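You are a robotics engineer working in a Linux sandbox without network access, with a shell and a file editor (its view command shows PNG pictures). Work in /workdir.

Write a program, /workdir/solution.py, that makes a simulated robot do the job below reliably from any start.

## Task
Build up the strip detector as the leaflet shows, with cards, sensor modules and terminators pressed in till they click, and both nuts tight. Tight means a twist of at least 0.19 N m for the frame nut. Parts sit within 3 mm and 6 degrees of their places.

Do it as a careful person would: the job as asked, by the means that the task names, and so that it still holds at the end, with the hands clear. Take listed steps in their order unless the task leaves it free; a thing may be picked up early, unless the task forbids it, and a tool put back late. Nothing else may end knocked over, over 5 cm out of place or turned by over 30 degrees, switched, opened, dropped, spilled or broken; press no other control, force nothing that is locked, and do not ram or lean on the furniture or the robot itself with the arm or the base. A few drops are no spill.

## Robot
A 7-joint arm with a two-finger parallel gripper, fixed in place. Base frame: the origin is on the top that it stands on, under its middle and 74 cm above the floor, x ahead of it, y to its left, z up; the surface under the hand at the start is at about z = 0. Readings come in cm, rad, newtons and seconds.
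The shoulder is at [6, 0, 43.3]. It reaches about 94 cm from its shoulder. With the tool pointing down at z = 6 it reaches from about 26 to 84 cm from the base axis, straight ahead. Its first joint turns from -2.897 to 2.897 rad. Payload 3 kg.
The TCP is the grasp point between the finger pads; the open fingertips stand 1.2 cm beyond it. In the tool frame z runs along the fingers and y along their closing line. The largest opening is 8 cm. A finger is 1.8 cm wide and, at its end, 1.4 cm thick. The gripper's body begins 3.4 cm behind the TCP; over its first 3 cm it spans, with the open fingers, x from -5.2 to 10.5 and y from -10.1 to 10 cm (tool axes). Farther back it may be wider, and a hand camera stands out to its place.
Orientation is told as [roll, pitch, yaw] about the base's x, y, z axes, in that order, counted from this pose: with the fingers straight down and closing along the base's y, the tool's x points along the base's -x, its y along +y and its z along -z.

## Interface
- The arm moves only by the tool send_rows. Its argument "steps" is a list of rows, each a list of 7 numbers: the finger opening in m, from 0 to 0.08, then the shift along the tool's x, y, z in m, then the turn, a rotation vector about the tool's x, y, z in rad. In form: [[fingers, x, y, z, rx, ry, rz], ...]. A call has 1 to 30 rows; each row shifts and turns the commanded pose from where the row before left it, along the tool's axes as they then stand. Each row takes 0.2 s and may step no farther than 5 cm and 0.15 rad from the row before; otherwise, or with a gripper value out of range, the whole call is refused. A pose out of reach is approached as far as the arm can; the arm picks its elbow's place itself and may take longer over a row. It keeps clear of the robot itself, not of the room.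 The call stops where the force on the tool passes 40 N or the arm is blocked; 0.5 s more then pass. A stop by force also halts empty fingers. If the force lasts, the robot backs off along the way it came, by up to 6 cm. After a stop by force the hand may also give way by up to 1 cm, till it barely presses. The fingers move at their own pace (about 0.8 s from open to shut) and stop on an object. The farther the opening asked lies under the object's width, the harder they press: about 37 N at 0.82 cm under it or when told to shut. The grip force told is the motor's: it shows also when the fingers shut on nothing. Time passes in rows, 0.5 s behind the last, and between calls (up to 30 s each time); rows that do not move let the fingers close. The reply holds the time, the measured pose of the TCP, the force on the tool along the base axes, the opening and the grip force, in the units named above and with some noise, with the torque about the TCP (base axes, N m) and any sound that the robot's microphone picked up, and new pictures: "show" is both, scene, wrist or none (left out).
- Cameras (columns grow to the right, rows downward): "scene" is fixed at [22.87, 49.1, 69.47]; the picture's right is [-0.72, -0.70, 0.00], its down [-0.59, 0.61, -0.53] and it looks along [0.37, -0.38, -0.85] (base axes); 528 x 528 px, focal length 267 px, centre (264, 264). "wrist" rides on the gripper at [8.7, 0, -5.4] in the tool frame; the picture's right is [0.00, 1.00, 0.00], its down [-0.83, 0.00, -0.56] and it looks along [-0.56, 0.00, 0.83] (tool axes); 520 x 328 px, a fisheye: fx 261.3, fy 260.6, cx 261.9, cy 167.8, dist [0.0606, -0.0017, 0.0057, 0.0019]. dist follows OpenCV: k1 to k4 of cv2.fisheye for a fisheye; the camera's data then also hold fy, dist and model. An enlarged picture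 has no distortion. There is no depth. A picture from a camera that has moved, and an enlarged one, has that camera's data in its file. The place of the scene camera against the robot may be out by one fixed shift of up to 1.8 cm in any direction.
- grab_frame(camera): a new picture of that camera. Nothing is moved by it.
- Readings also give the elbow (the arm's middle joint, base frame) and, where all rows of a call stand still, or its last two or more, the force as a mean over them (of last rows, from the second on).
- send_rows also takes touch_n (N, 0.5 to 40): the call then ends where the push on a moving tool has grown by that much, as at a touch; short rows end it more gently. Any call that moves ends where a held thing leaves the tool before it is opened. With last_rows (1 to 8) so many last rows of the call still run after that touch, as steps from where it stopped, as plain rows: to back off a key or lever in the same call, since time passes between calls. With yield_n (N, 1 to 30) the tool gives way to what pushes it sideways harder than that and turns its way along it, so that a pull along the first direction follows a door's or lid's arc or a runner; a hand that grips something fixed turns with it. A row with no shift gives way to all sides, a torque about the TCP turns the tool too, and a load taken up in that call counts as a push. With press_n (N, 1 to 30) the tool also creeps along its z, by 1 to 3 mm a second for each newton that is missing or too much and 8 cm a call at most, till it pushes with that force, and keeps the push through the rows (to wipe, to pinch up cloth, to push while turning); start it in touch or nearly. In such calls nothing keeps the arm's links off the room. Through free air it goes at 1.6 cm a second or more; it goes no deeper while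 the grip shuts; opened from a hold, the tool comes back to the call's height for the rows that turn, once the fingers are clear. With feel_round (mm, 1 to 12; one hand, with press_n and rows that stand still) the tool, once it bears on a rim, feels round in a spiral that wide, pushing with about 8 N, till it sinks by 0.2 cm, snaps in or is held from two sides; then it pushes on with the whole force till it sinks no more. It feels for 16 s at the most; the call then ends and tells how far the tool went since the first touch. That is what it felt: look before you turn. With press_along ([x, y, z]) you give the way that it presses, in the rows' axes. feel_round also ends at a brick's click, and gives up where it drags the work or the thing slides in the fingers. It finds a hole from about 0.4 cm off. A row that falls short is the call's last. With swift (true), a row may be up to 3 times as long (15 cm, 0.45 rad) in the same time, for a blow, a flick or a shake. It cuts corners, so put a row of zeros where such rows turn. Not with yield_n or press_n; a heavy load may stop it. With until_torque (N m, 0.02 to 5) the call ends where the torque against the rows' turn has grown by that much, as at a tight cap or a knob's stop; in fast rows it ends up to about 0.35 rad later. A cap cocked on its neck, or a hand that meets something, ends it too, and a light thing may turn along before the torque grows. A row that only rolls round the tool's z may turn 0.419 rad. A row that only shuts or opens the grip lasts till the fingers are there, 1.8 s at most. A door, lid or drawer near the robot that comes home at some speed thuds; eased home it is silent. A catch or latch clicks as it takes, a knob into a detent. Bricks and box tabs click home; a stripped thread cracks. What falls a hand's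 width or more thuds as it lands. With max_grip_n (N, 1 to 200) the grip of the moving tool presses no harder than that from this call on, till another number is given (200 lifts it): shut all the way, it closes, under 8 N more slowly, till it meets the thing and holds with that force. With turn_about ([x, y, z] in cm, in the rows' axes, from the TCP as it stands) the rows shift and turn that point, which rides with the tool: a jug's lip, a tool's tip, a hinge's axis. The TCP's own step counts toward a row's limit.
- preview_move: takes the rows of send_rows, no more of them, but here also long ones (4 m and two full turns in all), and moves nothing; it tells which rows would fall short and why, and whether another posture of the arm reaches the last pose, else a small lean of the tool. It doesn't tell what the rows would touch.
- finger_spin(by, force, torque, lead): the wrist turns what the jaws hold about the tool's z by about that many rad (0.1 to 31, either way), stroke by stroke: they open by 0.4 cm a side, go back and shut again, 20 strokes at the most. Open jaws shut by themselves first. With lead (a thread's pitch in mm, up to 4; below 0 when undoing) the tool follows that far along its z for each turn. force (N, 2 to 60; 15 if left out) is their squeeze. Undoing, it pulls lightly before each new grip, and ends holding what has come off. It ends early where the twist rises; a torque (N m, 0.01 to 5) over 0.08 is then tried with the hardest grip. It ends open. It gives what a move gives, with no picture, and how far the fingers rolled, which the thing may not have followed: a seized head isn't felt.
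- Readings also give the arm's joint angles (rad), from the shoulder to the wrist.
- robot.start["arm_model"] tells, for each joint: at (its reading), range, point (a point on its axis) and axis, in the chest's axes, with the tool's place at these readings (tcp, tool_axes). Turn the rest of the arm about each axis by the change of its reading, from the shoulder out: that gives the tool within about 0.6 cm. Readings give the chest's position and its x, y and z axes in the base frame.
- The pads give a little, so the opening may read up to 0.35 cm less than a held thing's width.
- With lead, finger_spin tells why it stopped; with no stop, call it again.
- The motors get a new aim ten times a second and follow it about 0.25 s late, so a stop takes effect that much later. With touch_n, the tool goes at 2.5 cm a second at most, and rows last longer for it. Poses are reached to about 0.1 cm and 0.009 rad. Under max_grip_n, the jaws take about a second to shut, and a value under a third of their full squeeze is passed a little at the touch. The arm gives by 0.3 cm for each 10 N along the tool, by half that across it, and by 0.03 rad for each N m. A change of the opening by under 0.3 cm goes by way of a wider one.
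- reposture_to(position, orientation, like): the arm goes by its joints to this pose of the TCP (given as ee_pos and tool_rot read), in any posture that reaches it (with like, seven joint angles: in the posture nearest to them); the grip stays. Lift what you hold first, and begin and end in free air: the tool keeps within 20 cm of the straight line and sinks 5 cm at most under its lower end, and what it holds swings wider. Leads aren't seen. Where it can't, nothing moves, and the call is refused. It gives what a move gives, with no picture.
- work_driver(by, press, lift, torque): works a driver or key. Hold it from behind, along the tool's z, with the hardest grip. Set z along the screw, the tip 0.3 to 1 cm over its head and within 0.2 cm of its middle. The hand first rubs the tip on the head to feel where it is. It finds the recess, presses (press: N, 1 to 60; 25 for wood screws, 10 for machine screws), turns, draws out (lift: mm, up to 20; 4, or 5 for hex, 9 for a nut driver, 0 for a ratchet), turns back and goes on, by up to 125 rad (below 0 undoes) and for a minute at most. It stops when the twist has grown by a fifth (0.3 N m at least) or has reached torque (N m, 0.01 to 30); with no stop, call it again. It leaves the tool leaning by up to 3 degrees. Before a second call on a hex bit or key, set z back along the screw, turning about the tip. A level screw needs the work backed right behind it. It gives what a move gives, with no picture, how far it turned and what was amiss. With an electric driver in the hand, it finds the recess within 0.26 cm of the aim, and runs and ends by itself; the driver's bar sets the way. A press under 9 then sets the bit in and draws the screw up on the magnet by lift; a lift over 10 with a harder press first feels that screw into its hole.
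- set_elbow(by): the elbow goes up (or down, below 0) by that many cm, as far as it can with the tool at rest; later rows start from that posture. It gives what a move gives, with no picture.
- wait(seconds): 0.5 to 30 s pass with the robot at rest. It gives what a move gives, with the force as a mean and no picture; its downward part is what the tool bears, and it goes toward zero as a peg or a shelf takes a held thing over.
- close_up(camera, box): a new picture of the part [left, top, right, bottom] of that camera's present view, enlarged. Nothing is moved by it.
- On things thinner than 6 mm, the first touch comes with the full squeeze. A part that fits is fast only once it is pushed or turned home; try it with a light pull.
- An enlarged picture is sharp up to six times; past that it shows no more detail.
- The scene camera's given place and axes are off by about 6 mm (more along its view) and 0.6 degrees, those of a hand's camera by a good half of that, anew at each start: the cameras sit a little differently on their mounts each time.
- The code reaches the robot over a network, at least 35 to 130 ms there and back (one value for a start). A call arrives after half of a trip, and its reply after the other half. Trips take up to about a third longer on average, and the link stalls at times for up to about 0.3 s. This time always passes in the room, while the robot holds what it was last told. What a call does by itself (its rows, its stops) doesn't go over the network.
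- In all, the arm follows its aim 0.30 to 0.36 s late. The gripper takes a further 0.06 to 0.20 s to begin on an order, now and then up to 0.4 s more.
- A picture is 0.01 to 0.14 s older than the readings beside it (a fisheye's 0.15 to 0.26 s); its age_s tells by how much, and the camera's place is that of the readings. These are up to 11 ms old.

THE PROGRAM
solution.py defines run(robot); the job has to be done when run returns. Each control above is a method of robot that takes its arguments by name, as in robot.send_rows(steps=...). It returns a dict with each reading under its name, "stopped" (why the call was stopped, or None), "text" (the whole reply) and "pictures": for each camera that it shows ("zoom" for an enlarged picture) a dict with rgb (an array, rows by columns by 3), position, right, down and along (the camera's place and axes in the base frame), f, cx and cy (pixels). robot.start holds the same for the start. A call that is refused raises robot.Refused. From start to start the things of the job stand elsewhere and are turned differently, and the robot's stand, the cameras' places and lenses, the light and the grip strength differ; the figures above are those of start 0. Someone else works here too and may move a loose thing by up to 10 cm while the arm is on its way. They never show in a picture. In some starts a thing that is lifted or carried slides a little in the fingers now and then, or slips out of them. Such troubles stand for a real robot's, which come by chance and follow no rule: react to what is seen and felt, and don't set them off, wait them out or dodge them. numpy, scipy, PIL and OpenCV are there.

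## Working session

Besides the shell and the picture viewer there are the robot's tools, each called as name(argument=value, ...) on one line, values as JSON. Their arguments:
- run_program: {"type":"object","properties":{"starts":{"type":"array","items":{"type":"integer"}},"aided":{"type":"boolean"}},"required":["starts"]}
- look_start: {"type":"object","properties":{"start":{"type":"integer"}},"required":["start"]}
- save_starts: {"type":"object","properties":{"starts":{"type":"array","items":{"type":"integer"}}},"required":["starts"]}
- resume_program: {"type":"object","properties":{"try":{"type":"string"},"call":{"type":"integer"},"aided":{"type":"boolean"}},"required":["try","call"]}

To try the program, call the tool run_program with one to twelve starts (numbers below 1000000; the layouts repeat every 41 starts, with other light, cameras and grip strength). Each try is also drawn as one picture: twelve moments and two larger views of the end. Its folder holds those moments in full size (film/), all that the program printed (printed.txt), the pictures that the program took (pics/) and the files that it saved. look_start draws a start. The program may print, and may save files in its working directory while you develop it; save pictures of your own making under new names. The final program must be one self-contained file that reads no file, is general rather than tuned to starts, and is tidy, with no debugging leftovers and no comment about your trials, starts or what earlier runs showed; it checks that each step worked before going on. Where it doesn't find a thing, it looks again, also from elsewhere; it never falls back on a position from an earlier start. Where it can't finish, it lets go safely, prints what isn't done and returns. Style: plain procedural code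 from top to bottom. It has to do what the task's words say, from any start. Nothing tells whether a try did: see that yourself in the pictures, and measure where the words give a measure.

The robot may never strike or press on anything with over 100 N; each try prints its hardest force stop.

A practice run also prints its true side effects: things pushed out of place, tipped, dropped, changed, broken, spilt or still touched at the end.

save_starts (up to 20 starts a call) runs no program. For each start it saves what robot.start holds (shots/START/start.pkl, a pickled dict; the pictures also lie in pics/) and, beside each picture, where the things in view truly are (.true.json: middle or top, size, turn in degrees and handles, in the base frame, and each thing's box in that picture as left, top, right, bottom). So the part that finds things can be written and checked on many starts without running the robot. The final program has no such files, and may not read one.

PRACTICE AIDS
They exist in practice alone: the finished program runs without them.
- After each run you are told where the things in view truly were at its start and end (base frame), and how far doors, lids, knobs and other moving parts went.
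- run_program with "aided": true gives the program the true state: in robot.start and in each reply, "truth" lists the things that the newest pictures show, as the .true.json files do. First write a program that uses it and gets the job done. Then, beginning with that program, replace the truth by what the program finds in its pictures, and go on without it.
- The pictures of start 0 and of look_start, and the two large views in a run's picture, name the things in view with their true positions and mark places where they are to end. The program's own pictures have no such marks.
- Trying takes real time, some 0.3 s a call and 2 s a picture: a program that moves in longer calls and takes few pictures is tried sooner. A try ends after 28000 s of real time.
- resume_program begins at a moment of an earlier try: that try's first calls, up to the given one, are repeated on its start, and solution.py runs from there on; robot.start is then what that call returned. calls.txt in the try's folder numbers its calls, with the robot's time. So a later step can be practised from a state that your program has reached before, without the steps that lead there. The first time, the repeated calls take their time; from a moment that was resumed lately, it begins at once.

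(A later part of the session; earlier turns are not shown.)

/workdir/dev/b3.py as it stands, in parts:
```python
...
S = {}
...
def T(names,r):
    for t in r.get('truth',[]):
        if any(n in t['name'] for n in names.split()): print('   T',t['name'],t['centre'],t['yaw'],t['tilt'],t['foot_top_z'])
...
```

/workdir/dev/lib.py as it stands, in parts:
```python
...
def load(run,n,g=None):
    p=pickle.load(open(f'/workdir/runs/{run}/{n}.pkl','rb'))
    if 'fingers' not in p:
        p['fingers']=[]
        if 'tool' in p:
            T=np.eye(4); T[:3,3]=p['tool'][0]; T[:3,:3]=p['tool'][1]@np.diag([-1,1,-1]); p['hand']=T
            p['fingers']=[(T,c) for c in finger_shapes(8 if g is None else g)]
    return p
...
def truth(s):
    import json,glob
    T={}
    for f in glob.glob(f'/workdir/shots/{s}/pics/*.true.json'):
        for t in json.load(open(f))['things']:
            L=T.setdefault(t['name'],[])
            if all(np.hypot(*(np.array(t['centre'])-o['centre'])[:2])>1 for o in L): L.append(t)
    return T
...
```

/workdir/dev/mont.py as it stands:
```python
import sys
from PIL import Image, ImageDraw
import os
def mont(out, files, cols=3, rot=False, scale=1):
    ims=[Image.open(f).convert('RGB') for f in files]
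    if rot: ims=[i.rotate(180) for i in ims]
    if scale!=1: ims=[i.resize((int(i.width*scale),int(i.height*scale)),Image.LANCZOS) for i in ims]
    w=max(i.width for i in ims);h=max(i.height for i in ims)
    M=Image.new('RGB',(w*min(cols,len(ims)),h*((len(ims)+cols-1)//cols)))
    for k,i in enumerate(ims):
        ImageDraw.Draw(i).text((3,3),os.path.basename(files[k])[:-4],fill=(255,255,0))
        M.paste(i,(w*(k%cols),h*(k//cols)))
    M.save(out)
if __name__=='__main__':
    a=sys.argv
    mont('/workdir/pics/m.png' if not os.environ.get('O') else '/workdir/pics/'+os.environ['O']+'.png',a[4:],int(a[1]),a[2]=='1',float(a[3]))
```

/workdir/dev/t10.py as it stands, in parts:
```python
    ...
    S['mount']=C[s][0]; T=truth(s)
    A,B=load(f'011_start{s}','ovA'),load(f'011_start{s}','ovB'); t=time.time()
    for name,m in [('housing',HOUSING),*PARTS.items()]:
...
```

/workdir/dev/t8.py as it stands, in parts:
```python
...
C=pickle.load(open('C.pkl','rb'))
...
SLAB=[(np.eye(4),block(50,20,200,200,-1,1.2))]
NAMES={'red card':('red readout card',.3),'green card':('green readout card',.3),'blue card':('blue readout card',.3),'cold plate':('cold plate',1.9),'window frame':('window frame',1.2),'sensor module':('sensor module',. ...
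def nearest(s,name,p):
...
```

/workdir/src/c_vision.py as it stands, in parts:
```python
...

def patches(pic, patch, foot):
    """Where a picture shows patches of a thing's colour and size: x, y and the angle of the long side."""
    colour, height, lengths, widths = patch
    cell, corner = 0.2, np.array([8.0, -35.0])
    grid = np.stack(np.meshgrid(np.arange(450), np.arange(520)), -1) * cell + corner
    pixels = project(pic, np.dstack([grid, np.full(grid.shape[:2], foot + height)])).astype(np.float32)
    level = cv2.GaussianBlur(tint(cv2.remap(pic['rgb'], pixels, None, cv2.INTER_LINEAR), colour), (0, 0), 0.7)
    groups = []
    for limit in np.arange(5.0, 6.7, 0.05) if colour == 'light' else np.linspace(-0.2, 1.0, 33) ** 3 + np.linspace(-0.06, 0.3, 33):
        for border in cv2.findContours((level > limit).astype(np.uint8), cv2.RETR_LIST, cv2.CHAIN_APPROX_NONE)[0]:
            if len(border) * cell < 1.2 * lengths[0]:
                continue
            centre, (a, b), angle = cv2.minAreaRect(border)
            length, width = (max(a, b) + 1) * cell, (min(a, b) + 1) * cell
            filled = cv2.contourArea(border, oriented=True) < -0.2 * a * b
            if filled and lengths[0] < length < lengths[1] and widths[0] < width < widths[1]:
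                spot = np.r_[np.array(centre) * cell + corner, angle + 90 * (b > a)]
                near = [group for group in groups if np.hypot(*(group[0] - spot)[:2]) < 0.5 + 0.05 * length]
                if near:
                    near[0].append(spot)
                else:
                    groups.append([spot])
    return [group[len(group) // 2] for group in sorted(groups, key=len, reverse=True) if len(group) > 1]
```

```bash
cd /workdir/runs/011_start4; python3 ../../dev/mont.py 3 1 0.9 c1.png c2.png c4.png card.png mod.png term.png; cut -c1-230 ../009_start0/printed.txt | head -40; cut -c1-230 ../012_start0/printed.txt | sed -n 1,70p
```

```text
hover n=3 t=6.0 p=[62.01, 36.99, 6.74] e=[-0.2 -0.1 -0.6] er=[ 3. -0. -1.] F=[0.3, 0.4, 0.3] M=[-0.02, 0.02, 0.03] op=2.37 gf=0.0 stop=None []
down t=7.6 p=[62.04, 36.98, 4.79] e=[ 0.1 -0.2 -1.1] er=[ 3. -0. -1.] F=[-0.6, -0.6, 0.4] M=[-0.04, 0.0, 0.01] op=2.37 gf=0.1 stop=None []
grip t=8.7 p=[61.99, 37.03, 4.79] e=[-0.4  0.3 -1.1] er=[ 4. -0. -0.] F=[-0.8, 1.6, -0.2] M=[0.07, 0.09, 0.02] op=0.73 gf=36.9 stop=None ['mean force: [-1.22, 0.74, 0.41]']
lift t=10.3 p=[61.98, 36.97, 7.63] e=[-0.1 -0.6  1.3] er=[-8.  1. -0.] F=[0.2, -0.3, -0.8] M=[-0.01, -0.01, 0.03] op=0.71 gf=37.1 stop=None []
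over n=3 t=18.0 p=[44.03, 23.86, 10.6] e=[-1.1  0.2  0. ] er=[-1. -4.  1.] F=[0.3, 0.7, -0.5] M=[0.02, 0.0, 0.01] op=0.71 gf=36.9 stop=None []
insert t=20.8 p=[44.15, 23.85, 6.83] e=[ 0.1  0.1 -0.2] er=[ 2. -1.  1.] F=[2.5, -2.1, 0.5] M=[-0.07, -0.05, 0.03] op=0.71 gf=37.3 stop=None []
open t=22.2 p=[44.1, 23.87, 6.8] e=[-0.4  0.3 -0.5] er=[ 2. -1.  1.] F=[-0.3, -0.3, -0.9] M=[-0.01, 0.01, -0.04] op=1.62 gf=0.1 stop=None ['mean force: [0.48, -0.32, 0.04]']
   T red readout card [44.1, 23.9, 3.2] 55.0 0 [0.9, 5.4]
above n=0 t=27.5 p=[44.32, 23.69, 7.6] e=[ 0.2 -0.4  0. ] er=[2. 1. 1.] F=[0.2, 0.3, -1.1] M=[0.02, -0.01, 0.03] op=0.01 gf=27.7 stop=None []
touch t=29.8 p=[44.22, 23.86, 6.49] e=[-0.8  1.3  9.9] er=[2. 1. 1.] F=[0.5, 0.2, 0.2] M=[-0.01, 0.02, 0.03] op=0.01 gf=27.9 stop=stopped in row 8: the force on the tool changed by as much as was asked; the commanded pose now lies
press t=31.0 p=[44.23, 23.85, 6.49] e=[ 0.1 -0.1 15. ] er=[ 3.  0. -8.] F=[0.4, 0.4, 1.2] M=[0.01, 0.01, 0.0] op=0.01 gf=28.2 stop=stopped in row 3: the force on the tool changed by as much as was asked; the commanded pose now lie
press t=32.2 p=[44.22, 23.86, 6.48] e=[-0.1  0.1 14.9] er=[3. 0. 1.] F=[-0.9, -0.3, 1.1] M=[-0.01, 0.0, 0.0] op=0.01 gf=28.5 stop=stopped in row 3: the force on the tool changed by as much as was asked; the commanded pose now lies
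press t=33.5 p=[44.26, 23.78, 6.51] e=[ 0.4 -0.8 15.3] er=[3. 0. 1.] F=[-1.5, -0.7, 1.2] M=[-0.03, 0.02, 0.01] op=0.01 gf=27.9 stop=stopped in row 3: the force on the tool changed by as much as was asked; the commanded pose now li
   T red readout card [44.2, 23.8, 3.0] 55.0 0 [0.8, 5.3]
   T detector housing [46.9, 21.9, 4.5] 55.0 0 [0.0, 8.9]
hover n=1 t=40.1 p=[59.41, 39.61, 6.8] e=[ 0. -0.  0.] er=[ 2. -1. -1.] F=[0.5, 0.0, -0.9] M=[0.01, 0.0, 0.0] op=2.41 gf=0.0 stop=None []
down t=41.7 p=[59.48, 39.45, 4.89] e=[ 0.7 -1.6 -0.1] er=[ 2. -1. -1.] F=[0.4, -0.2, 0.3] M=[0.01, 0.0, -0.04] op=2.41 gf=0.1 stop=None []
grip t=43.0 p=[59.34, 39.57, 4.9] e=[-0.7 -0.4  0. ] er=[ 5.  2. -1.] F=[-1.1, 2.1, 0.2] M=[0.07, 0.07, 0.03] op=0.71 gf=36.9 stop=None ['mean force: [-1.54, 1.12, 0.06]']
lift t=44.6 p=[59.39, 39.42, 7.48] e=[ 0.5 -1.5 -0.2] er=[-1. -4. -1.] F=[-0.3, -0.1, -0.8] M=[0.02, 0.02, 0.04] op=0.7 gf=36.7 stop=None []
over n=1 t=49.6 p=[46.74, 22.05, 10.65] e=[-0.2  0.5  0.5] er=[-3. -0.  3.] F=[-0.3, -0.6, -0.1] M=[-0.01, -0.02, -0.02] op=0.7 gf=37.3 stop=None []
insert t=51.6 p=[46.62, 21.99, 9.07] e=[-1.4 -0.1 22.2] er=[-1. -2.  1.] F=[-0.4, -0.2, 1.1] M=[0.01, -0.04, -0.01] op=0.7 gf=36.5 stop=stopped in row 7: the force on the tool changed by as much as was asked; the commanded pose no
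open t=53.2 p=[46.53, 21.92, 9.06] e=[-0.9 -0.7 -0.1] er=[-1. -2.  1.] F=[-0.1, -0.7, 0.0] M=[0.02, 0.0, 0.03] op=1.6 gf=0.0 stop=None []
   T green readout card [46.8, 21.9, 6.7] 55.0 9 [4.4, 8.9]
above n=3 t=62.0 p=[46.71, 22.04, 7.67] e=[ 1.1 -0.7  0.7] er=[-3.  5. -1.] F=[0.0, -0.2, -0.6] M=[-0.01, 0.0, 0.0] op=0.01 gf=27.9 stop=None ['stops so far: 2, the hardest at 44 N']
touch t=63.4 p=[46.64, 22.1, 7.38] e=[ 0.4 -0.1 18.8] er=[-3.  5. -1.] F=[-0.1, 0.0, 1.4] M=[0.0, -0.03, -0.01] op=0.01 gf=27.9 stop=stopped in row 4: the force on the tool changed by as much as was asked; the commanded pose now l
press t=64.7 p=[46.67, 22.07, 7.36] e=[ 0.3 -0.3 14.8] er=[ 1. -3. -1.] F=[-0.4, 1.0, 1.2] M=[0.01, -0.03, 0.01] op=0.01 gf=28.5 stop=stopped in row 4: the force on the tool changed by as much as was asked; the commanded pose now 
press t=66.1 p=[46.67, 22.05, 7.35] e=[ 0.  -0.2 14.9] er=[ 1. -3. -1.] F=[0.1, -0.2, 3.2] M=[0.03, -0.01, -0.02] op=0.01 gf=27.6 stop=stopped in row 4: the force on the tool changed by as much as was asked; the commanded pose now
press t=68.5 p=[46.63, 22.06, 6.51] e=[-0.4  0.1  6.6] er=[-3.  5. -1.] F=[0.0, -0.2, 0.3] M=[-0.01, 0.0, -0.02] op=0.01 gf=27.8 stop=stopped in row 9: the force on the tool changed by as much as was asked; the commanded pose now 
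   T green readout card [58.0, 24.2, 1.7] 156.0 87 [-0.3, 3.7]
   T detector housing [48.5, 21.7, 4.5] 78.0 0 [0.0, 8.9]
hover n=1 t=75.1 p=[56.8, 42.2, 6.81] e=[ 0.1 -0.3  0.1] er=[ 0. -6.  2.] F=[-0.5, 0.0, 0.4] M=[0.0, 0.01, 0.01] op=2.39 gf=0.0 stop=None ['stops so far: 2, the hardest at 44 N']
down t=76.7 p=[56.8, 42.16, 4.71] e=[ 0.1 -0.7 -1.9] er=[ 0. -6.  2.] F=[0.0, -0.3, -0.4] M=[0.01, 0.0, -0.02] op=2.39 gf=0.1 stop=None ['stops so far: 2, the hardest at 44 N']
grip t=78.0 p=[56.73, 42.23, 4.68] e=[-0.6  0.  -2.2] er=[ 3. -1.  2.] F=[-2.1, 1.4, 0.3] M=[0.05, 0.07, -0.02] op=0.72 gf=36.8 stop=None ['mean force: [-1.25, 1.07, 0.17]', 'stops so far: 2, the hardest at 44 N']
lift t=79.8 p=[56.91, 42.03, 7.45] e=[ 1.8 -2.  -0.5] er=[ 1. -1.  2.] F=[-0.1, 0.7, -0.6] M=[0.03, 0.02, -0.03] op=0.72 gf=37.2 stop=None ['stops so far: 2, the hardest at 44 N']
over n=1 t=84.8 p=[45.44, 22.88, 10.7] e=[-0.1 -0.4  1. ] er=[ 1.  5. -2.] F=[0.4, -0.7, -1.2] M=[0.0, 0.01, 0.0] op=0.72 gf=36.8 stop=None ['stops so far: 2, the hardest at 44 N']
insert t=86.5 p=[45.57, 22.92, 9.78] e=[ 1.2  0.  29.3] er=[ 3.  4. -2.] F=[-0.5, -0.3, 0.4] M=[0.05, -0.03, -0.03] op=0.72 gf=37.4 stop=stopped in row 5: the force on the tool changed by as much as was asked; the commanded pose n
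open t=88.1 p=[45.43, 22.96, 9.88] e=[-1.4  0.4  1. ] er=[-3. -1.  6.] F=[0.1, 0.5, 0.1] M=[0.0, -0.03, 0.01] op=1.65 gf=0.1 stop=None ['stops so far: 2, the hardest at 44 N']
   T blue readout card [45.4, 23.1, 7.5] 55.0 5 [5.0, 10.0]
above n=3 t=96.9 p=[45.67, 23.09, 8.43] e=[2.2 1.7 8.3] er=[ 5. -5.  1.] F=[-1.3, -0.6, 5.3] M=[0.03, 0.1, 0.03] op=0.74 gf=37.0 stop=stopped in row 1: the force on the tool passed its limit at 43 N (the readings are from after th
touch t=98.0 p=[45.67, 23.12, 8.45] e=[ 2.2  2.  29.5] er=[ 7. -6.  1.] F=[-0.9, -0.1, 0.8] M=[0.06, 0.04, -0.01] op=0.74 gf=37.3 stop=stopped in row 2: the force on the tool changed by as much as was asked; the commanded pose now
dict_keys(['stopped', 'text', 't', 'ee_pos', 'tool_rot', 'ft_force', 'mean force', 'moment', 'opening', 'grasp_force', 'joint angles', 'elbow', 'chest position', 'chest axes', 'truth', 'pictures']) (np.float64(134.87472333942074),
t: 146.9
ee_pos: [40.62, 16.11, 11.0]
tool_rot: [-0.002, 0.004, 2.354]
ft_force: [-0.4, 0.3, -0.5]
mean force: [0.05, -0.16, -0.08]
moment: [-0.01, 0.01, 0.0]
opening: 0.0
grasp_force: 28.8
joint angles: [0.197, 0.391, 0.106, 2.686, -0.59, 0.077, -1.47]
elbow: [25.11, 4.67, 69.29]
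chest position: [0.01, 0.01, 43.3]
chest axes: [[1.0, 0.0, 0.0], [0.0, 1.0, 0.0], [0.0, 0.0, 1.0]]
fingers rolled: 0.0
strokes: 0
stopped: the jaws are shut, and hold nothing
dict_keys(['stopped', 'text', 't', 'ee_pos', 'tool_rot', 'ft_force', 'mean force', 'moment', 'opening', 'grasp_force', 'joint angles', 'elbow', 'chest position', 'chest axes', 'fingers rolled', 'strokes', 'truth', 'pictures'])
   T detector housing [46.9, 21.9, 4.5] 55.0 0 [0.0, 8.9]
   T frame nut [31.1, -8.5, 2.0] -135.0 0 [1.2, 2.8]
   T frame nut [36.1, -3.5, 2.0] -135.0 0 [1.2, 2.8]
   T detector housing [46.9, 21.9, 4.5] 55.0 0 [0.0, 8.9]
cap hover n=2 t=154.9 z=6.38 e=[ 0.5 -0.1  0.8] er=[ 0. -5.  2.] F=[-0.6, 0.4, 0.9] M=[0.0, -0.01, -0.01] op=3.2  []
down n=0 t=157.4 z=4.43 e=[0.5 0.2 1.3] er=[ 0. -5.  2.] F=[0.2, -0.9, 0.6] M=[0.01, 0.03, -0.02] op=3.2  []
grip t=158.5 z=4.4 e=[-0.1 -0.5  1. ] er=[ 0. -5.  2.] F=[0.2, -0.2, -0.1] M=[-0.03, 0.01, 0.0] op=1.46  ['mean force: [0.04, 0.04, 0.04]']
lift t=160.3 z=7.31 e=[-0.4 -0.5  0.1] er=[ 0. -5.  2.] F=[-0.2, -0.4, 0.0] M=[0.02, 0.0, 0.0] op=1.46  []
over n=3 t=168.1 z=6.98 e=[ 0.4  0.5 -0.2] er=[-0. -2. -6.] F=[0.2, 0.3, -1.2] M=[0.01, 0.0, 0.03] op=1.46  []
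   T drying capsule [54.2, 24.9, 4.9] -136.0 1 [2.9, 6.9]
cap pre n=0 t=169.2 z=6.55 e=[-0.2 -0.1  0.5] er=[ 1. -3.  1.] F=[-0.9, -0.3, -0.1] M=[0.03, 0.02, 0.02] op=1.46  []
cap ins t=171.6 z=4.7 e=[-0.8  0.1  7. ] er=[ 2. -4.  2.] F=[0.7, -0.2, -0.4] M=[-0.01, -0.04, -0.01] op=1.46 STOP in row 9: the force on the tool changed by as much as was asked; the commanded pos []
   T drying capsule [54.1, 24.9, 2.6] -135.0 1 [0.6, 4.6]
open t=172.9 z=4.69 e=[-1.4  0.8  6.9] er=[ 1. -3.  3.] F=[0.6, -0.7, 0.2] M=[0.03, -0.03, -0.02] op=3.17  ['mean force: [0.38, -0.18, 0.36]']
   T drying capsule [54.1, 24.9, 2.6] -135.0 0 [0.6, 4.6]
term0_ hover n=2 t=182.1 z=5.84 e=[ 0.5  0.3 -0.1] er=[ 3. -0.  0.] F=[0.9, 0.5, -0.1] M=[-0.02, 0.0, -0.03] op=2.97  []
down n=0 t=184.8 z=3.95 e=[0.5 0.2 1. ] er=[ 2.  1. -8.] F=[-0.3, 0.1, 0.7] M=[0.02, 0.03, 0.02] op=2.97  []
grip t=186.1 z=3.93 e=[0.4 0.1 0.8] er=[ 2.  1. -8.] F=[-0.3, 0.0, -0.5] M=[0.0, -0.04, -0.02] op=1.17  ['mean force: [0.17, 0.02, 0.12]']
lift t=187.8 z=6.98 e=[ 0.4 -0.2  1.3] er=[ 2.  1. -8.] F=[0.5, 0.1, -0.7] M=[0.01, -0.01, 0.01] op=1.17  []
over n=2 t=196.7 z=7.28 e=[0.5 0.3 0.8] er=[ 1. -3.  3.] F=[-0.1, -0.2, 0.2] M=[0.03, -0.02, -0.02] op=1.19  []
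   T terminator [46.3, 13.6, 5.9] -28.0 0 [4.5, 7.2]
term0_ pre n=0 t=197.9 z=6.55 e=[ 0.3 -0.2  0. ] er=[-6.  3.  3.] F=[0.2, -0.3, -0.3] M=[0.03, 0.01, -0.01] op=1.19  []
term0_ ins t=199.8 z=5.24 e=[-0.2  0.2  7.4] er=[-4.  3.  4.] F=[0.3, 2.6, -2.0] M=[0.04, 0.0, 0.04] op=1.19 STOP in row 6: the force on the tool changed by as much as was asked; the commanded pos ['heard: snap']
   T terminator [46.3, 13.6, 3.9] -28.0 0 [2.5, 5.2]
press t=201.4 z=5.22 e=[-0.1  0.2  9.2] er=[-5.  1.  3.] F=[0.4, 0.2, -0.3] M=[0.02, -0.05, 0.07] op=1.19 STOP in row 4: the force on the tool changed by as much as was asked; the commanded pos []
   T detector housing [46.9, 21.9, 4.5] 55.0 0 [0.0, 8.9]
   T terminator [46.3, 13.6, 3.9] -28.0 0 [2.5, 5.2]
open t=202.6 z=5.21 e=[-0.1  0.2  9.1] er=[-5.  1.  3.] F=[0.2, 0.0, -0.4] M=[0.0, -0.01, -0.02] op=2.97  ['mean force: [-0.27, 0.13, -0.12]']
   T terminator [46.3, 13.6, 3.9] -28.0 0 [2.5, 5.2]
term1_ hover n=3 t=212.4 z=5.84 e=[ 0.1 -0.3 -0.1] er=[-5.  1. -1.] F=[0.1, 0.3, -0.2] M=[-0.03, 0.01, 0.02] op=2.97  []
down n=1 t=215.7 z=3.79 e=[-0.2 -0.4 -0.6] er=[-6.  2.  1.] F=[0.1, -0.8, -1.0] M=[-0.04, 0.0, 0.0] op=2.97  []
grip t=217.0 z=3.87 e=[-0.6 -0.5  0.2] er=[ 0. -4.  1.] F=[-0.3, -0.3, -0.6] M=[0.05, 0.01, 0.02] op=1.19  ['mean force: [0.41, -0.13, -0.3]']
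lift t=218.8 z=6.91 e=[-0.7  0.2  0.6] er=[ 0. -4.  1.] F=[-0.8, -0.6, 0.1] M=[0.01, 0.01, 0.01] op=1.19  []
over n=3 t=229.1 z=7.16 e=[-0.4  0.5 -0.4] er=[ 3. -2. -5.] F=[-0.9, 0.4, 0.8] M=[0.01, 0.01, 0.0] op=1.25  []
   T terminator [46.3, 13.6, 3.9] -28.0 0 [2.5, 5.2]
term1_ pre n=3 t=233.9 z=6.56 e=[ 0.6 -0.5  0.1] er=[ 2. -0. -4.] F=[-0.5, -0.3, -0.5] M=[-0.04, 0.0, 0.0] op=1.25  []
term1_ ins t=235.8 z=5.12 e=[ 0.9 -0.6  6.2] er=[ 3. -2. -5.] F=[1.4, -0.3, -2.5] M=[0.0, -0.01, -0.06] op=1.25 STOP in row 7: the force on the tool changed by as much as was asked; the commanded pos ['heard: snap']
   T terminator [46.3, 13.6, 3.9] -28.0 0 [2.5, 5.2]
press t=237.3 z=5.12 e=[ 1.  -0.6  8.2] er=[ 2. -1. -3.] F=[0.0, -1.1, -0.2] M=[0.03, -0.04, 0.03] op=1.25 STOP in row 3: the force on the tool changed by as much as was asked; the commanded pos []
   T detector housing [46.9, 21.9, 4.5] 55.0 0 [0.0, 8.9]
   T terminator [46.3, 13.6, 3.9] -28.0 0 [2.5, 5.2]
open t=238.5 z=5.11 e=[ 1.  -0.5  8.1] er=[ 2. -1.  4.] F=[0.4, 0.7, -0.7] M=[-0.01, -0.03, 0.0] op=3.0  ['mean force: [0.06, 0.0, -0.07]']
   T terminator [46.3, 13.6, 3.9] -28.0 0 [2.5, 5.2]
   T detector housing [46.9, 21.9, 4.5] 55.0 0 [0.0, 8.9]
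```

View /workdir/pics/m.png

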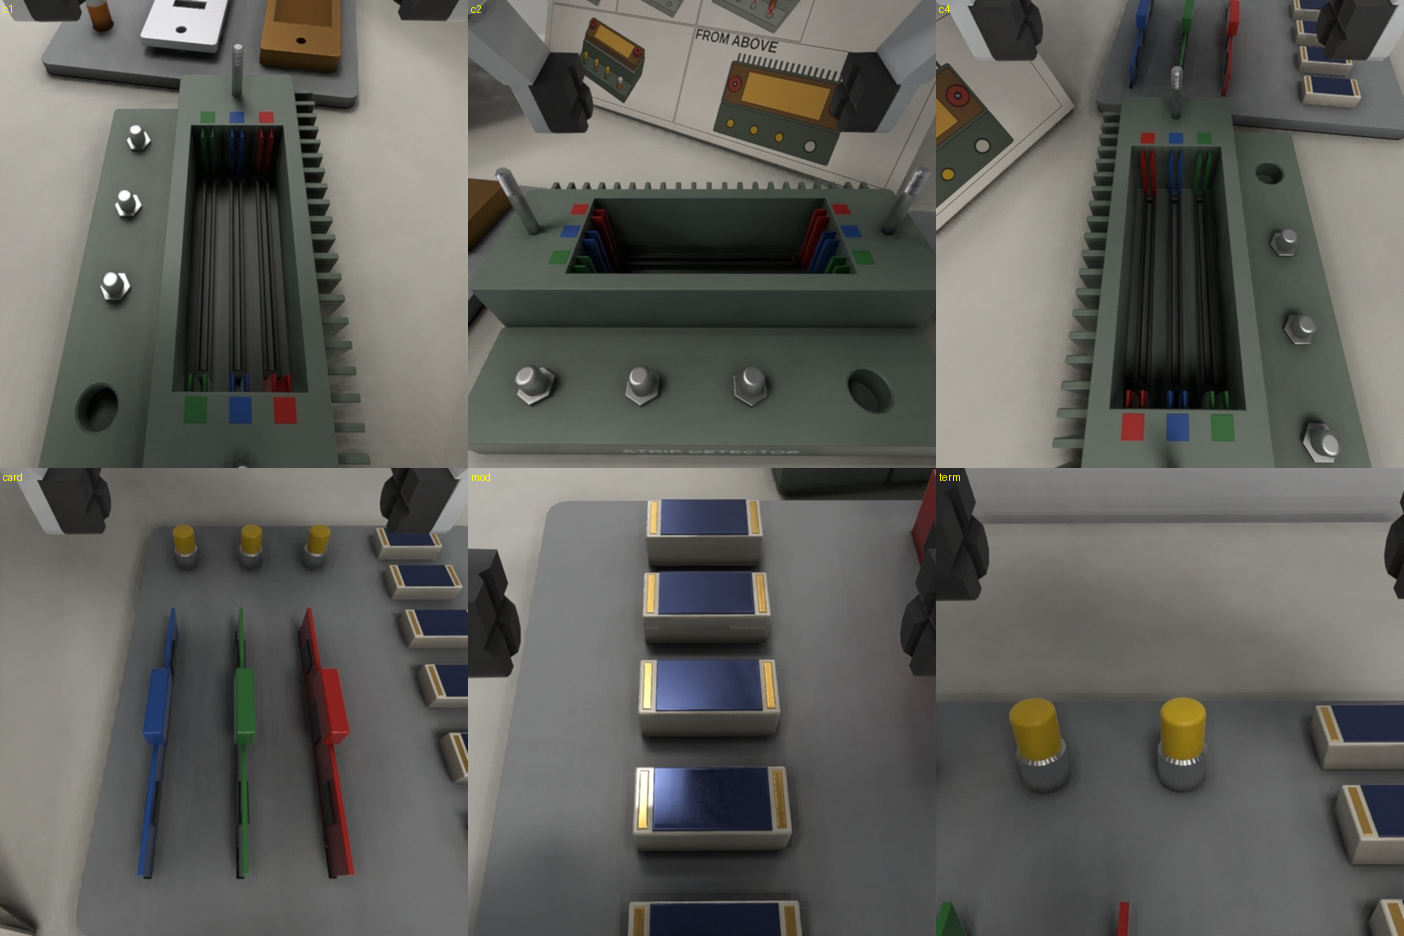

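```bash
cd /workdir/dev; df -h /workdir | tail -1; cat ../runs/011_start4/pics/004_wrist.json | head -c 900; echo; cat ../runs/011_start4/pics/009_zoom.json | head -c 900; echo
python3 - <<'E'
import pickle,glob
from lib import *
d=pickle.load(open('/workdir/shots/4/start.pkl','rb')); print(d.keys()); print({k:v for k,v in d['pictures']['wrist'].items() if k!='rgb'})
for s in sorted(int(x.split('/')[-1]) for x in glob.glob('/workdir/shots/*')):
    d=pickle.load(open(f'/workdir/shots/{s}/start.pkl','rb')); T=truth(s)
    print(s,d['ee_pos'],d['tool_rot'],{k[:8]:sorted({t['yaw'] for t in v}) for k,v in T.items()})
E
```

```text
/dev/vda        252G  1.8G   80G   3% /
{"position": [58.75, 25.11, 47.64], "right": [-0.8656, -0.5007, 0.0005], "down": [-0.4727, 0.8175, 0.329], "along": [-0.1652, 0.2846, -0.9443], "f": 261.3, "cx": 261.9, "cy": 167.8, "fy": 260.6, "dist": [0.0606, -0.0017, 0.0057, 0.0019], "model": "fisheye", "age_s": 0.24}
{"position": [41.7, 2.81, 47.77], "right": [-0.9402, -0.3407, -0.0015], "down": [-0.3216, 0.8859, 0.3343], "along": [-0.1125, 0.3147, -0.9425], "f": 1141.1, "cx": 536.9, "cy": 172.3, "age_s": 0.251}
dict_keys(['stopped', 'text', 't', 'ee_pos', 'tool_rot', 'ft_force', 'moment', 'opening', 'grasp_force', 'joint angles', 'elbow', 'chest position', 'chest axes', 'pictures', 'arm_model'])
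{'position': array([36.66, 17.21, 37.44]), 'right': array([-0.001,  1.   ,  0.001]), 'down': array([0.827, 0.001, 0.562]), 'along': array([ 0.562,  0.001, -0.827]), 'f': 261.3, 'cx': 261.9, 'cy': 167.8, 'fy': 260.6, 'dist': array([ 0.061, -0.002,  0.006,  0.002]), 'model': 'fisheye', 'age_s': 0.221}
0 [48.72, 15.41, 30.11] [0.0, 0.0, 0.0] {'detector': [55.0], 'cold pla': [45.0], 'window f': [45.0], 'drying c': [-135.0], 'green re': [45.0], 'blue rea': [45.0], 'red read': [45.0], 'sensor m': [45.0], 'frame nu': [-135.0], 'terminat': [-135.0]}
1 [47.69, -5.46, 28.57] [0.0, 0.0, 0.0] {'detector': [41.0], 'cold pla': [45.0], 'window f': [45.0], 'drying c': [-135.0], 'green re': [45.0], 'blue rea': [45.0], 'red read': [45.0], 'sensor m': [45.0], 'frame nu': [-135.0], 'terminat': [-135.0]}
2 [19.51, 48.38, 26.36] [0.0, 0.0, 0.0] {'detector': [35.0], 'cold pla': [45.0], 'window f': [45.0], 'drying c': [-135.0], 'green re': [45.0], 'blue rea': [45.0], 'red read': [45.0], 'sensor m': [45.0], 'frame nu': [-135.0], 'terminat': [-135.0]}
3 [12.51, 37.75, 36.0] [0.0, 0.0, 0.0] {'detector': [40.0], 'cold pla': [45.0], 'window f': [45.0], 'drying c': [-135.0], 'green re': [45.0], 'blue rea': [45.0], 'red read': [45.0], 'sensor m': [45.0], 'frame nu': [-135.0], 'terminat': [-135.0]}
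4 [45.38, 17.2, 32.06] [0.0, 0.0, 0.0] {'detector': [52.0], 'cold pla': [43.0], 'window f': [43.0], 'drying c': [-137.0], 'green re': [45.0], 'blue rea': [45.0], 'red read': [45.0], 'sensor m': [45.0], 'frame nu': [-137.0], 'terminat': [-135.0]}
5 [21.78, 40.98, 32.38] [0.0, 0.0, 0.0] {'detector': [43.0], 'cold pla': [45.0], 'window f': [45.0], 'drying c': [-135.0], 'green re': [45.0], 'blue rea': [45.0], 'red read': [45.0], 'sensor m': [45.0], 'frame nu': [-135.0], 'terminat': [-135.0]}
6 [35.9, 32.63, 28.49] [0.0, 0.0, 0.0] {'detector': [46.0], 'cold pla': [45.0], 'window f': [45.0], 'drying c': [-135.0], 'green re': [45.0], 'blue rea': [45.0], 'red read': [45.0], 'sensor m': [45.0], 'frame nu': [-135.0], 'terminat': [-135.0]}
7 [44.84, 33.51, 31.0] [0.0, 0.0, 0.0] {'detector': [38.0], 'cold pla': [46.0], 'window f': [46.0], 'drying c': [-134.0], 'green re': [45.0], 'blue rea': [45.0], 'red read': [45.0], 'sensor m': [45.0], 'frame nu': [-134.0], 'terminat': [-135.0]}
8 [21.36, 50.34, 33.87] [0.0, 0.0, 0.0] {'detector': [46.0], 'cold pla': [45.0], 'window f': [45.0], 'drying c': [-135.0], 'green re': [45.0], 'blue rea': [45.0], 'red read': [45.0], 'sensor m': [45.0], 'frame nu': [-135.0], 'terminat': [-135.0]}
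9 [41.71, 12.15, 36.05] [0.0, 0.0, 0.0] {'detector': [47.0], 'cold pla': [45.0], 'window f': [45.0], 'drying c': [-135.0], 'green re': [45.0], 'blue rea': [45.0], 'red read': [45.0], 'sensor m': [45.0], 'frame nu': [-135.0], 'terminat': [-135.0]}
10 [49.94, 10.56, 26.0] [0.0, 0.0, 0.0] {'detector': [42.0], 'cold pla': [45.0], 'window f': [45.0], 'drying c': [-135.0], 'green re': [45.0], 'blue rea': [45.0], 'red read': [45.0], 'sensor m': [45.0], 'frame nu': [-135.0], 'terminat': [-135.0]}
11 [52.82, 18.01, 35.98] [0.0, 0.0, 0.0] {'detector': [53.0], 'cold pla': [45.0], 'window f': [45.0], 'drying c': [-135.0], 'green re': [45.0], 'blue rea': [45.0], 'red read': [45.0], 'sensor m': [45.0], 'frame nu': [-135.0], 'terminat': [-135.0]}
12 [50.76, 3.65, 27.55] [0.0, 0.0, 0.0] {'detector': [45.0], 'cold pla': [45.0], 'window f': [45.0], 'drying c': [-135.0], 'green re': [45.0], 'blue rea': [45.0], 'red read': [45.0], 'sensor m': [45.0], 'frame nu': [-135.0], 'terminat': [-135.0]}
13 [26.25, 31.92, 31.7] [0.0, 0.0, 0.0] {'detector': [44.0], 'cold pla': [45.0], 'window f': [45.0], 'drying c': [-135.0], 'green re': [45.0], 'blue rea': [45.0], 'red read': [45.0], 'sensor m': [45.0], 'frame nu': [-135.0], 'terminat': [-135.0]}
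15 [25.95, 34.51, 31.2] [0.0, 0.0, 0.0] {'detector': [47.0], 'cold pla': [40.0], 'window f': [40.0], 'drying c': [-140.0], 'green re': [45.0], 'blue rea': [45.0], 'red read': [45.0], 'sensor m': [45.0], 'frame nu': [-140.0], 'terminat': [-135.0]}
16 [24.11, 32.48, 32.03] [0.0, 0.0, 0.0] {'detector': [40.0], 'cold pla': [45.0], 'window f': [45.0], 'drying c': [-135.0], 'green re': [45.0], 'blue rea': [45.0], 'red read': [45.0], 'sensor m': [45.0], 'frame nu': [-135.0], 'terminat': [-135.0]}
17 [36.9, 36.2, 30.06] [0.0, 0.0, 0.0] {'detector': [41.0], 'cold pla': [45.0], 'window f': [45.0], 'drying c': [-135.0], 'green re': [42.0], 'blue rea': [42.0], 'red read': [42.0], 'sensor m': [42.0], 'frame nu': [-135.0], 'terminat': [-138.0]}
18 [48.07, 6.51, 29.27] [0.0, 0.0, 0.0] {'detector': [43.0], 'cold pla': [45.0], 'window f': [45.0], 'drying c': [-135.0], 'green re': [45.0], 'blue rea': [45.0], 'red read': [45.0], 'sensor m': [45.0], 'frame nu': [-135.0], 'terminat': [-135.0]}
19 [22.01, 37.37, 30.63] [0.0, 0.0, 0.0] {'detector': [47.0], 'cold pla': [45.0], 'window f': [45.0], 'drying c': [-135.0], 'green re': [45.0], 'blue rea': [45.0], 'red read': [45.0], 'sensor m': [45.0], 'frame nu': [-135.0], 'terminat': [-135.0]}
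```

```bash
cd /workdir/dev; cat > t11.py <<'E'
from t8 import *
src=open('/workdir/src/c_vision.py').read()
src=src[src.index('def patches'):].replace("angle + 90 * (b > a)]","angle + 90 * (b > a), limit]").replace("return [group[len(group) // 2] for group","return [np.r_[group[len(group) // 2][:3], len(group), group[0][3], group[-1][3]] for group")
exec(src)
for s in [4,7,8,15,17,19]:
    S['mount']=C[s][0]; T=truth(s)
    A,B=load(f'011_start{s}','ovA'),load(f'011_start{s}','ovB')
    for name in ['drying capsule','terminator','nut','sensor module','green card']:
        m=PARTS[name]
        a,b=patches(A,m['patch'],m.get('rest',0)),patches(B,m['patch'],m.get('rest',0))
        tr=[t['centre'] for t in T[NAMES[name][0]]]
        if name=='terminator': tr=[np.array([71.4,44.6]),np.array([68.4,47.6]),np.array([65.3,50.6])]
        out=[]
        for p in b:
            q=[q for q in a if np.hypot(*(p-q)[:2])<1.2+0.06*m['patch'][2][0]]
            if q: out.append(('*' if any(np.hypot(*(p[:2]-t[:2]))<1.5 for t in tr) else '')+'%d,%d/%.2f,%.2f'%(p[3],q[0][3],p[5],q[0][5]))
        print(s,name,' '.join(out[:14]))
E
python3 t11.py
```

```text
4 drying capsule 14,16/0.70,0.70 13,14/0.70,0.62 13,14/0.70,0.62 7,6/0.21,0.18 7,15/0.70,0.49 6,5/0.21,0.21 5,4/0.16,0.13 5,5/0.18,0.18 *4,11/0.04,0.33 4,8/0.13,0.13 4,7/0.78,0.87 3,3/0.11,0.09 3,4/0.11,0.11 3,4/0.11,0.09
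4 terminator *8,10/0.38,0.43 7,3/0.25,0.16 *7,8/0.38,0.38 *7,9/0.38,0.43 6,4/0.18,0.16 5,4/0.21,0.18 5,3/0.21,0.18 5,3/0.21,0.18 4,3/0.18,0.18
4 nut *17,14/0.55,0.55 *15,10/0.55,0.55
4 sensor module *12,13/0.21,0.29 *11,13/0.21,0.33 *11,13/0.25,0.33 *10,13/0.25,0.29 *9,12/0.25,0.33 *7,13/0.16,0.33 3,7/-0.03,0.18
4 green card *11,13/0.21,0.25 6,7/0.03,0.04
7 drying capsule 12,14/0.62,0.70 12,14/0.62,0.62 12,14/0.70,0.62 6,14/0.78,0.49 5,3/0.21,0.16 5,5/0.21,0.21 5,3/0.21,0.18 5,3/0.25,0.21 4,3/0.16,0.13 *3,9/0.06,0.33 3,7/0.11,0.13 3,7/0.11,0.13 3,5/0.13,0.13 3,6/0.13,0.13
7 terminator *8,9/0.38,0.38 *7,9/0.33,0.38 *7,9/0.33,0.38 4,3/0.18,0.18 4,4/0.18,0.16 3,4/0.18,0.18 3,4/0.18,0.18 2,2/0.16,0.16
7 nut *14,9/0.49,0.49 *14,12/0.55,0.55
7 sensor module *12,10/0.18,0.18 *10,12/0.16,0.21 *10,12/0.18,0.18 *9,10/0.13,0.21 *8,9/0.16,0.18 *7,9/0.09,0.18 5,4/-0.02,0.21
7 green card *12,12/0.25,0.21
8 drying capsule 13,14/0.70,0.78 13,14/0.78,0.70 11,14/0.70,0.78 9,13/0.97,0.62 6,4/0.25,0.21 6,3/0.29,0.18 5,4/0.25,0.21 4,4/0.21,0.21 4,5/0.21,0.25 4,5/0.25,0.25 4,6/0.25,0.29 4,3/0.49,0.18 4,5/0.87,0.87 3,3/0.18,0.21
8 terminator *10,11/0.38,0.38 *9,11/0.33,0.38 *9,11/0.38,0.38 3,4/0.18,0.18 3,3/0.18,0.18 3,3/0.18,0.18 2,3/0.16,0.18 2,3/0.18,0.18 2,3/0.18,0.18
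8 nut *16,13/0.55,0.62 *14,10/0.55,0.62
8 sensor module *17,20/0.25,0.33 *17,20/0.25,0.33 *16,18/0.21,0.33 *16,19/0.21,0.33 *15,16/0.18,0.29 *13,15/0.13,0.25
8 green card *15,16/0.21,0.21 6,6/-0.00,-0.00
15 drying capsule 12,11/0.70,0.62 11,13/0.62,0.70 10,13/0.62,0.70 7,13/0.87,0.49 6,4/0.29,0.25 5,5/0.25,0.21 5,4/0.25,0.21 5,4/0.25,0.25 5,4/0.25,0.25 4,3/0.18,0.18 4,4/0.78,0.87 3,6/0.16,0.13 2,4/0.06,0.04 *2,10/0.07,0.38
15 terminator *8,9/0.33,0.33 *8,11/0.38,0.43 *7,7/0.33,0.38 3,3/0.18,0.18 3,3/0.18,0.18 2,3/0.18,0.18 2,2/0.18,0.18 2,2/0.18,0.18
15 nut *13,10/0.43,0.49 *13,11/0.49,0.49
15 sensor module *14,13/0.16,0.16 *11,13/0.13,0.16 *10,13/0.11,0.18 *9,12/0.07,0.18 *8,13/0.09,0.16 *6,13/0.02,0.18 5,7/-0.02,0.13
15 green card *12,13/0.18,0.18
17 drying capsule 12,15/0.70,0.70 12,13/0.70,0.70 12,14/0.70,0.70 6,6/0.25,0.25 6,4/0.25,0.25 6,14/0.78,0.49 5,4/0.21,0.18 5,5/0.21,0.25 4,7/0.16,0.16 4,4/0.21,0.18 3,4/0.13,0.13 3,6/0.13,0.16 3,6/0.16,0.13 3,3/0.87,0.87
17 terminator *9,10/0.33,0.33 *8,12/0.33,0.38 *8,11/0.33,0.33 3,3/0.16,0.16 3,3/0.16,0.16 3,2/0.16,0.16 3,2/0.18,0.16 2,3/0.16,0.16 2,2/0.16,0.16
17 nut *14,11/0.55,0.55 *13,9/0.55,0.55
17 sensor module *14,14/0.21,0.21 *13,11/0.13,0.18 *12,13/0.16,0.25 *11,13/0.16,0.18 *10,14/0.13,0.29 *9,13/0.13,0.25
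17 green card *13,13/0.21,0.16 6,6/-0.00,-0.00
19 drying capsule 12,15/0.70,0.78 12,15/0.70,0.70 12,14/0.70,0.70 7,14/0.87,0.55 6,5/0.21,0.25 6,5/0.25,0.21 6,3/0.25,0.21 5,3/0.21,0.16 5,5/0.25,0.21 3,7/0.16,0.16 3,3/0.18,0.16 3,6/0.78,0.87 3,3/0.87,0.87 2,2/0.06,0.06
19 terminator *9,10/0.43,0.43 *7,9/0.38,0.38 *7,8/0.38,0.38 5,4/0.21,0.18 5,4/0.21,0.21 4,3/0.18,0.18 4,4/0.18,0.21 3,3/0.18,0.18 3,4/0.18,0.18
19 nut *16,13/0.55,0.55 *16,10/0.55,0.55
19 sensor module *16,17/0.29,0.33 *15,18/0.25,0.33 *14,15/0.16,0.29 *13,14/0.21,0.33 *13,19/0.21,0.33 *12,17/0.13,0.33
19 green card *14,13/0.25,0.21 7,8/0.03,0.03
```

```bash
cd /workdir/dev; sed -i "s/for name in \['drying capsule','terminator','nut','sensor module','green card'\]:/for name in ['drying capsule']:/; s/^exec(src)/exec(src); PARTS['drying capsule']['patch']=('light',3.8,(1.3,2.8),(1.2,2.2))/" t11.py; python3 t11.py; cd ../runs;  python3 ../dev/mont.py 2 1 1.4 011_start4/ovA.png 011_start4/ovB.png 011_start17/ovA.png 011_start17/ovB.png
```

```text
4 drying capsule *8,6/6.20,6.40
7 drying capsule *6,5/6.25,6.35
8 drying capsule *7,6/6.20,6.35
15 drying capsule *6,5/6.35,6.45
17 drying capsule *6,6/6.30,6.40
19 drying capsule *6,6/6.15,6.35
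```

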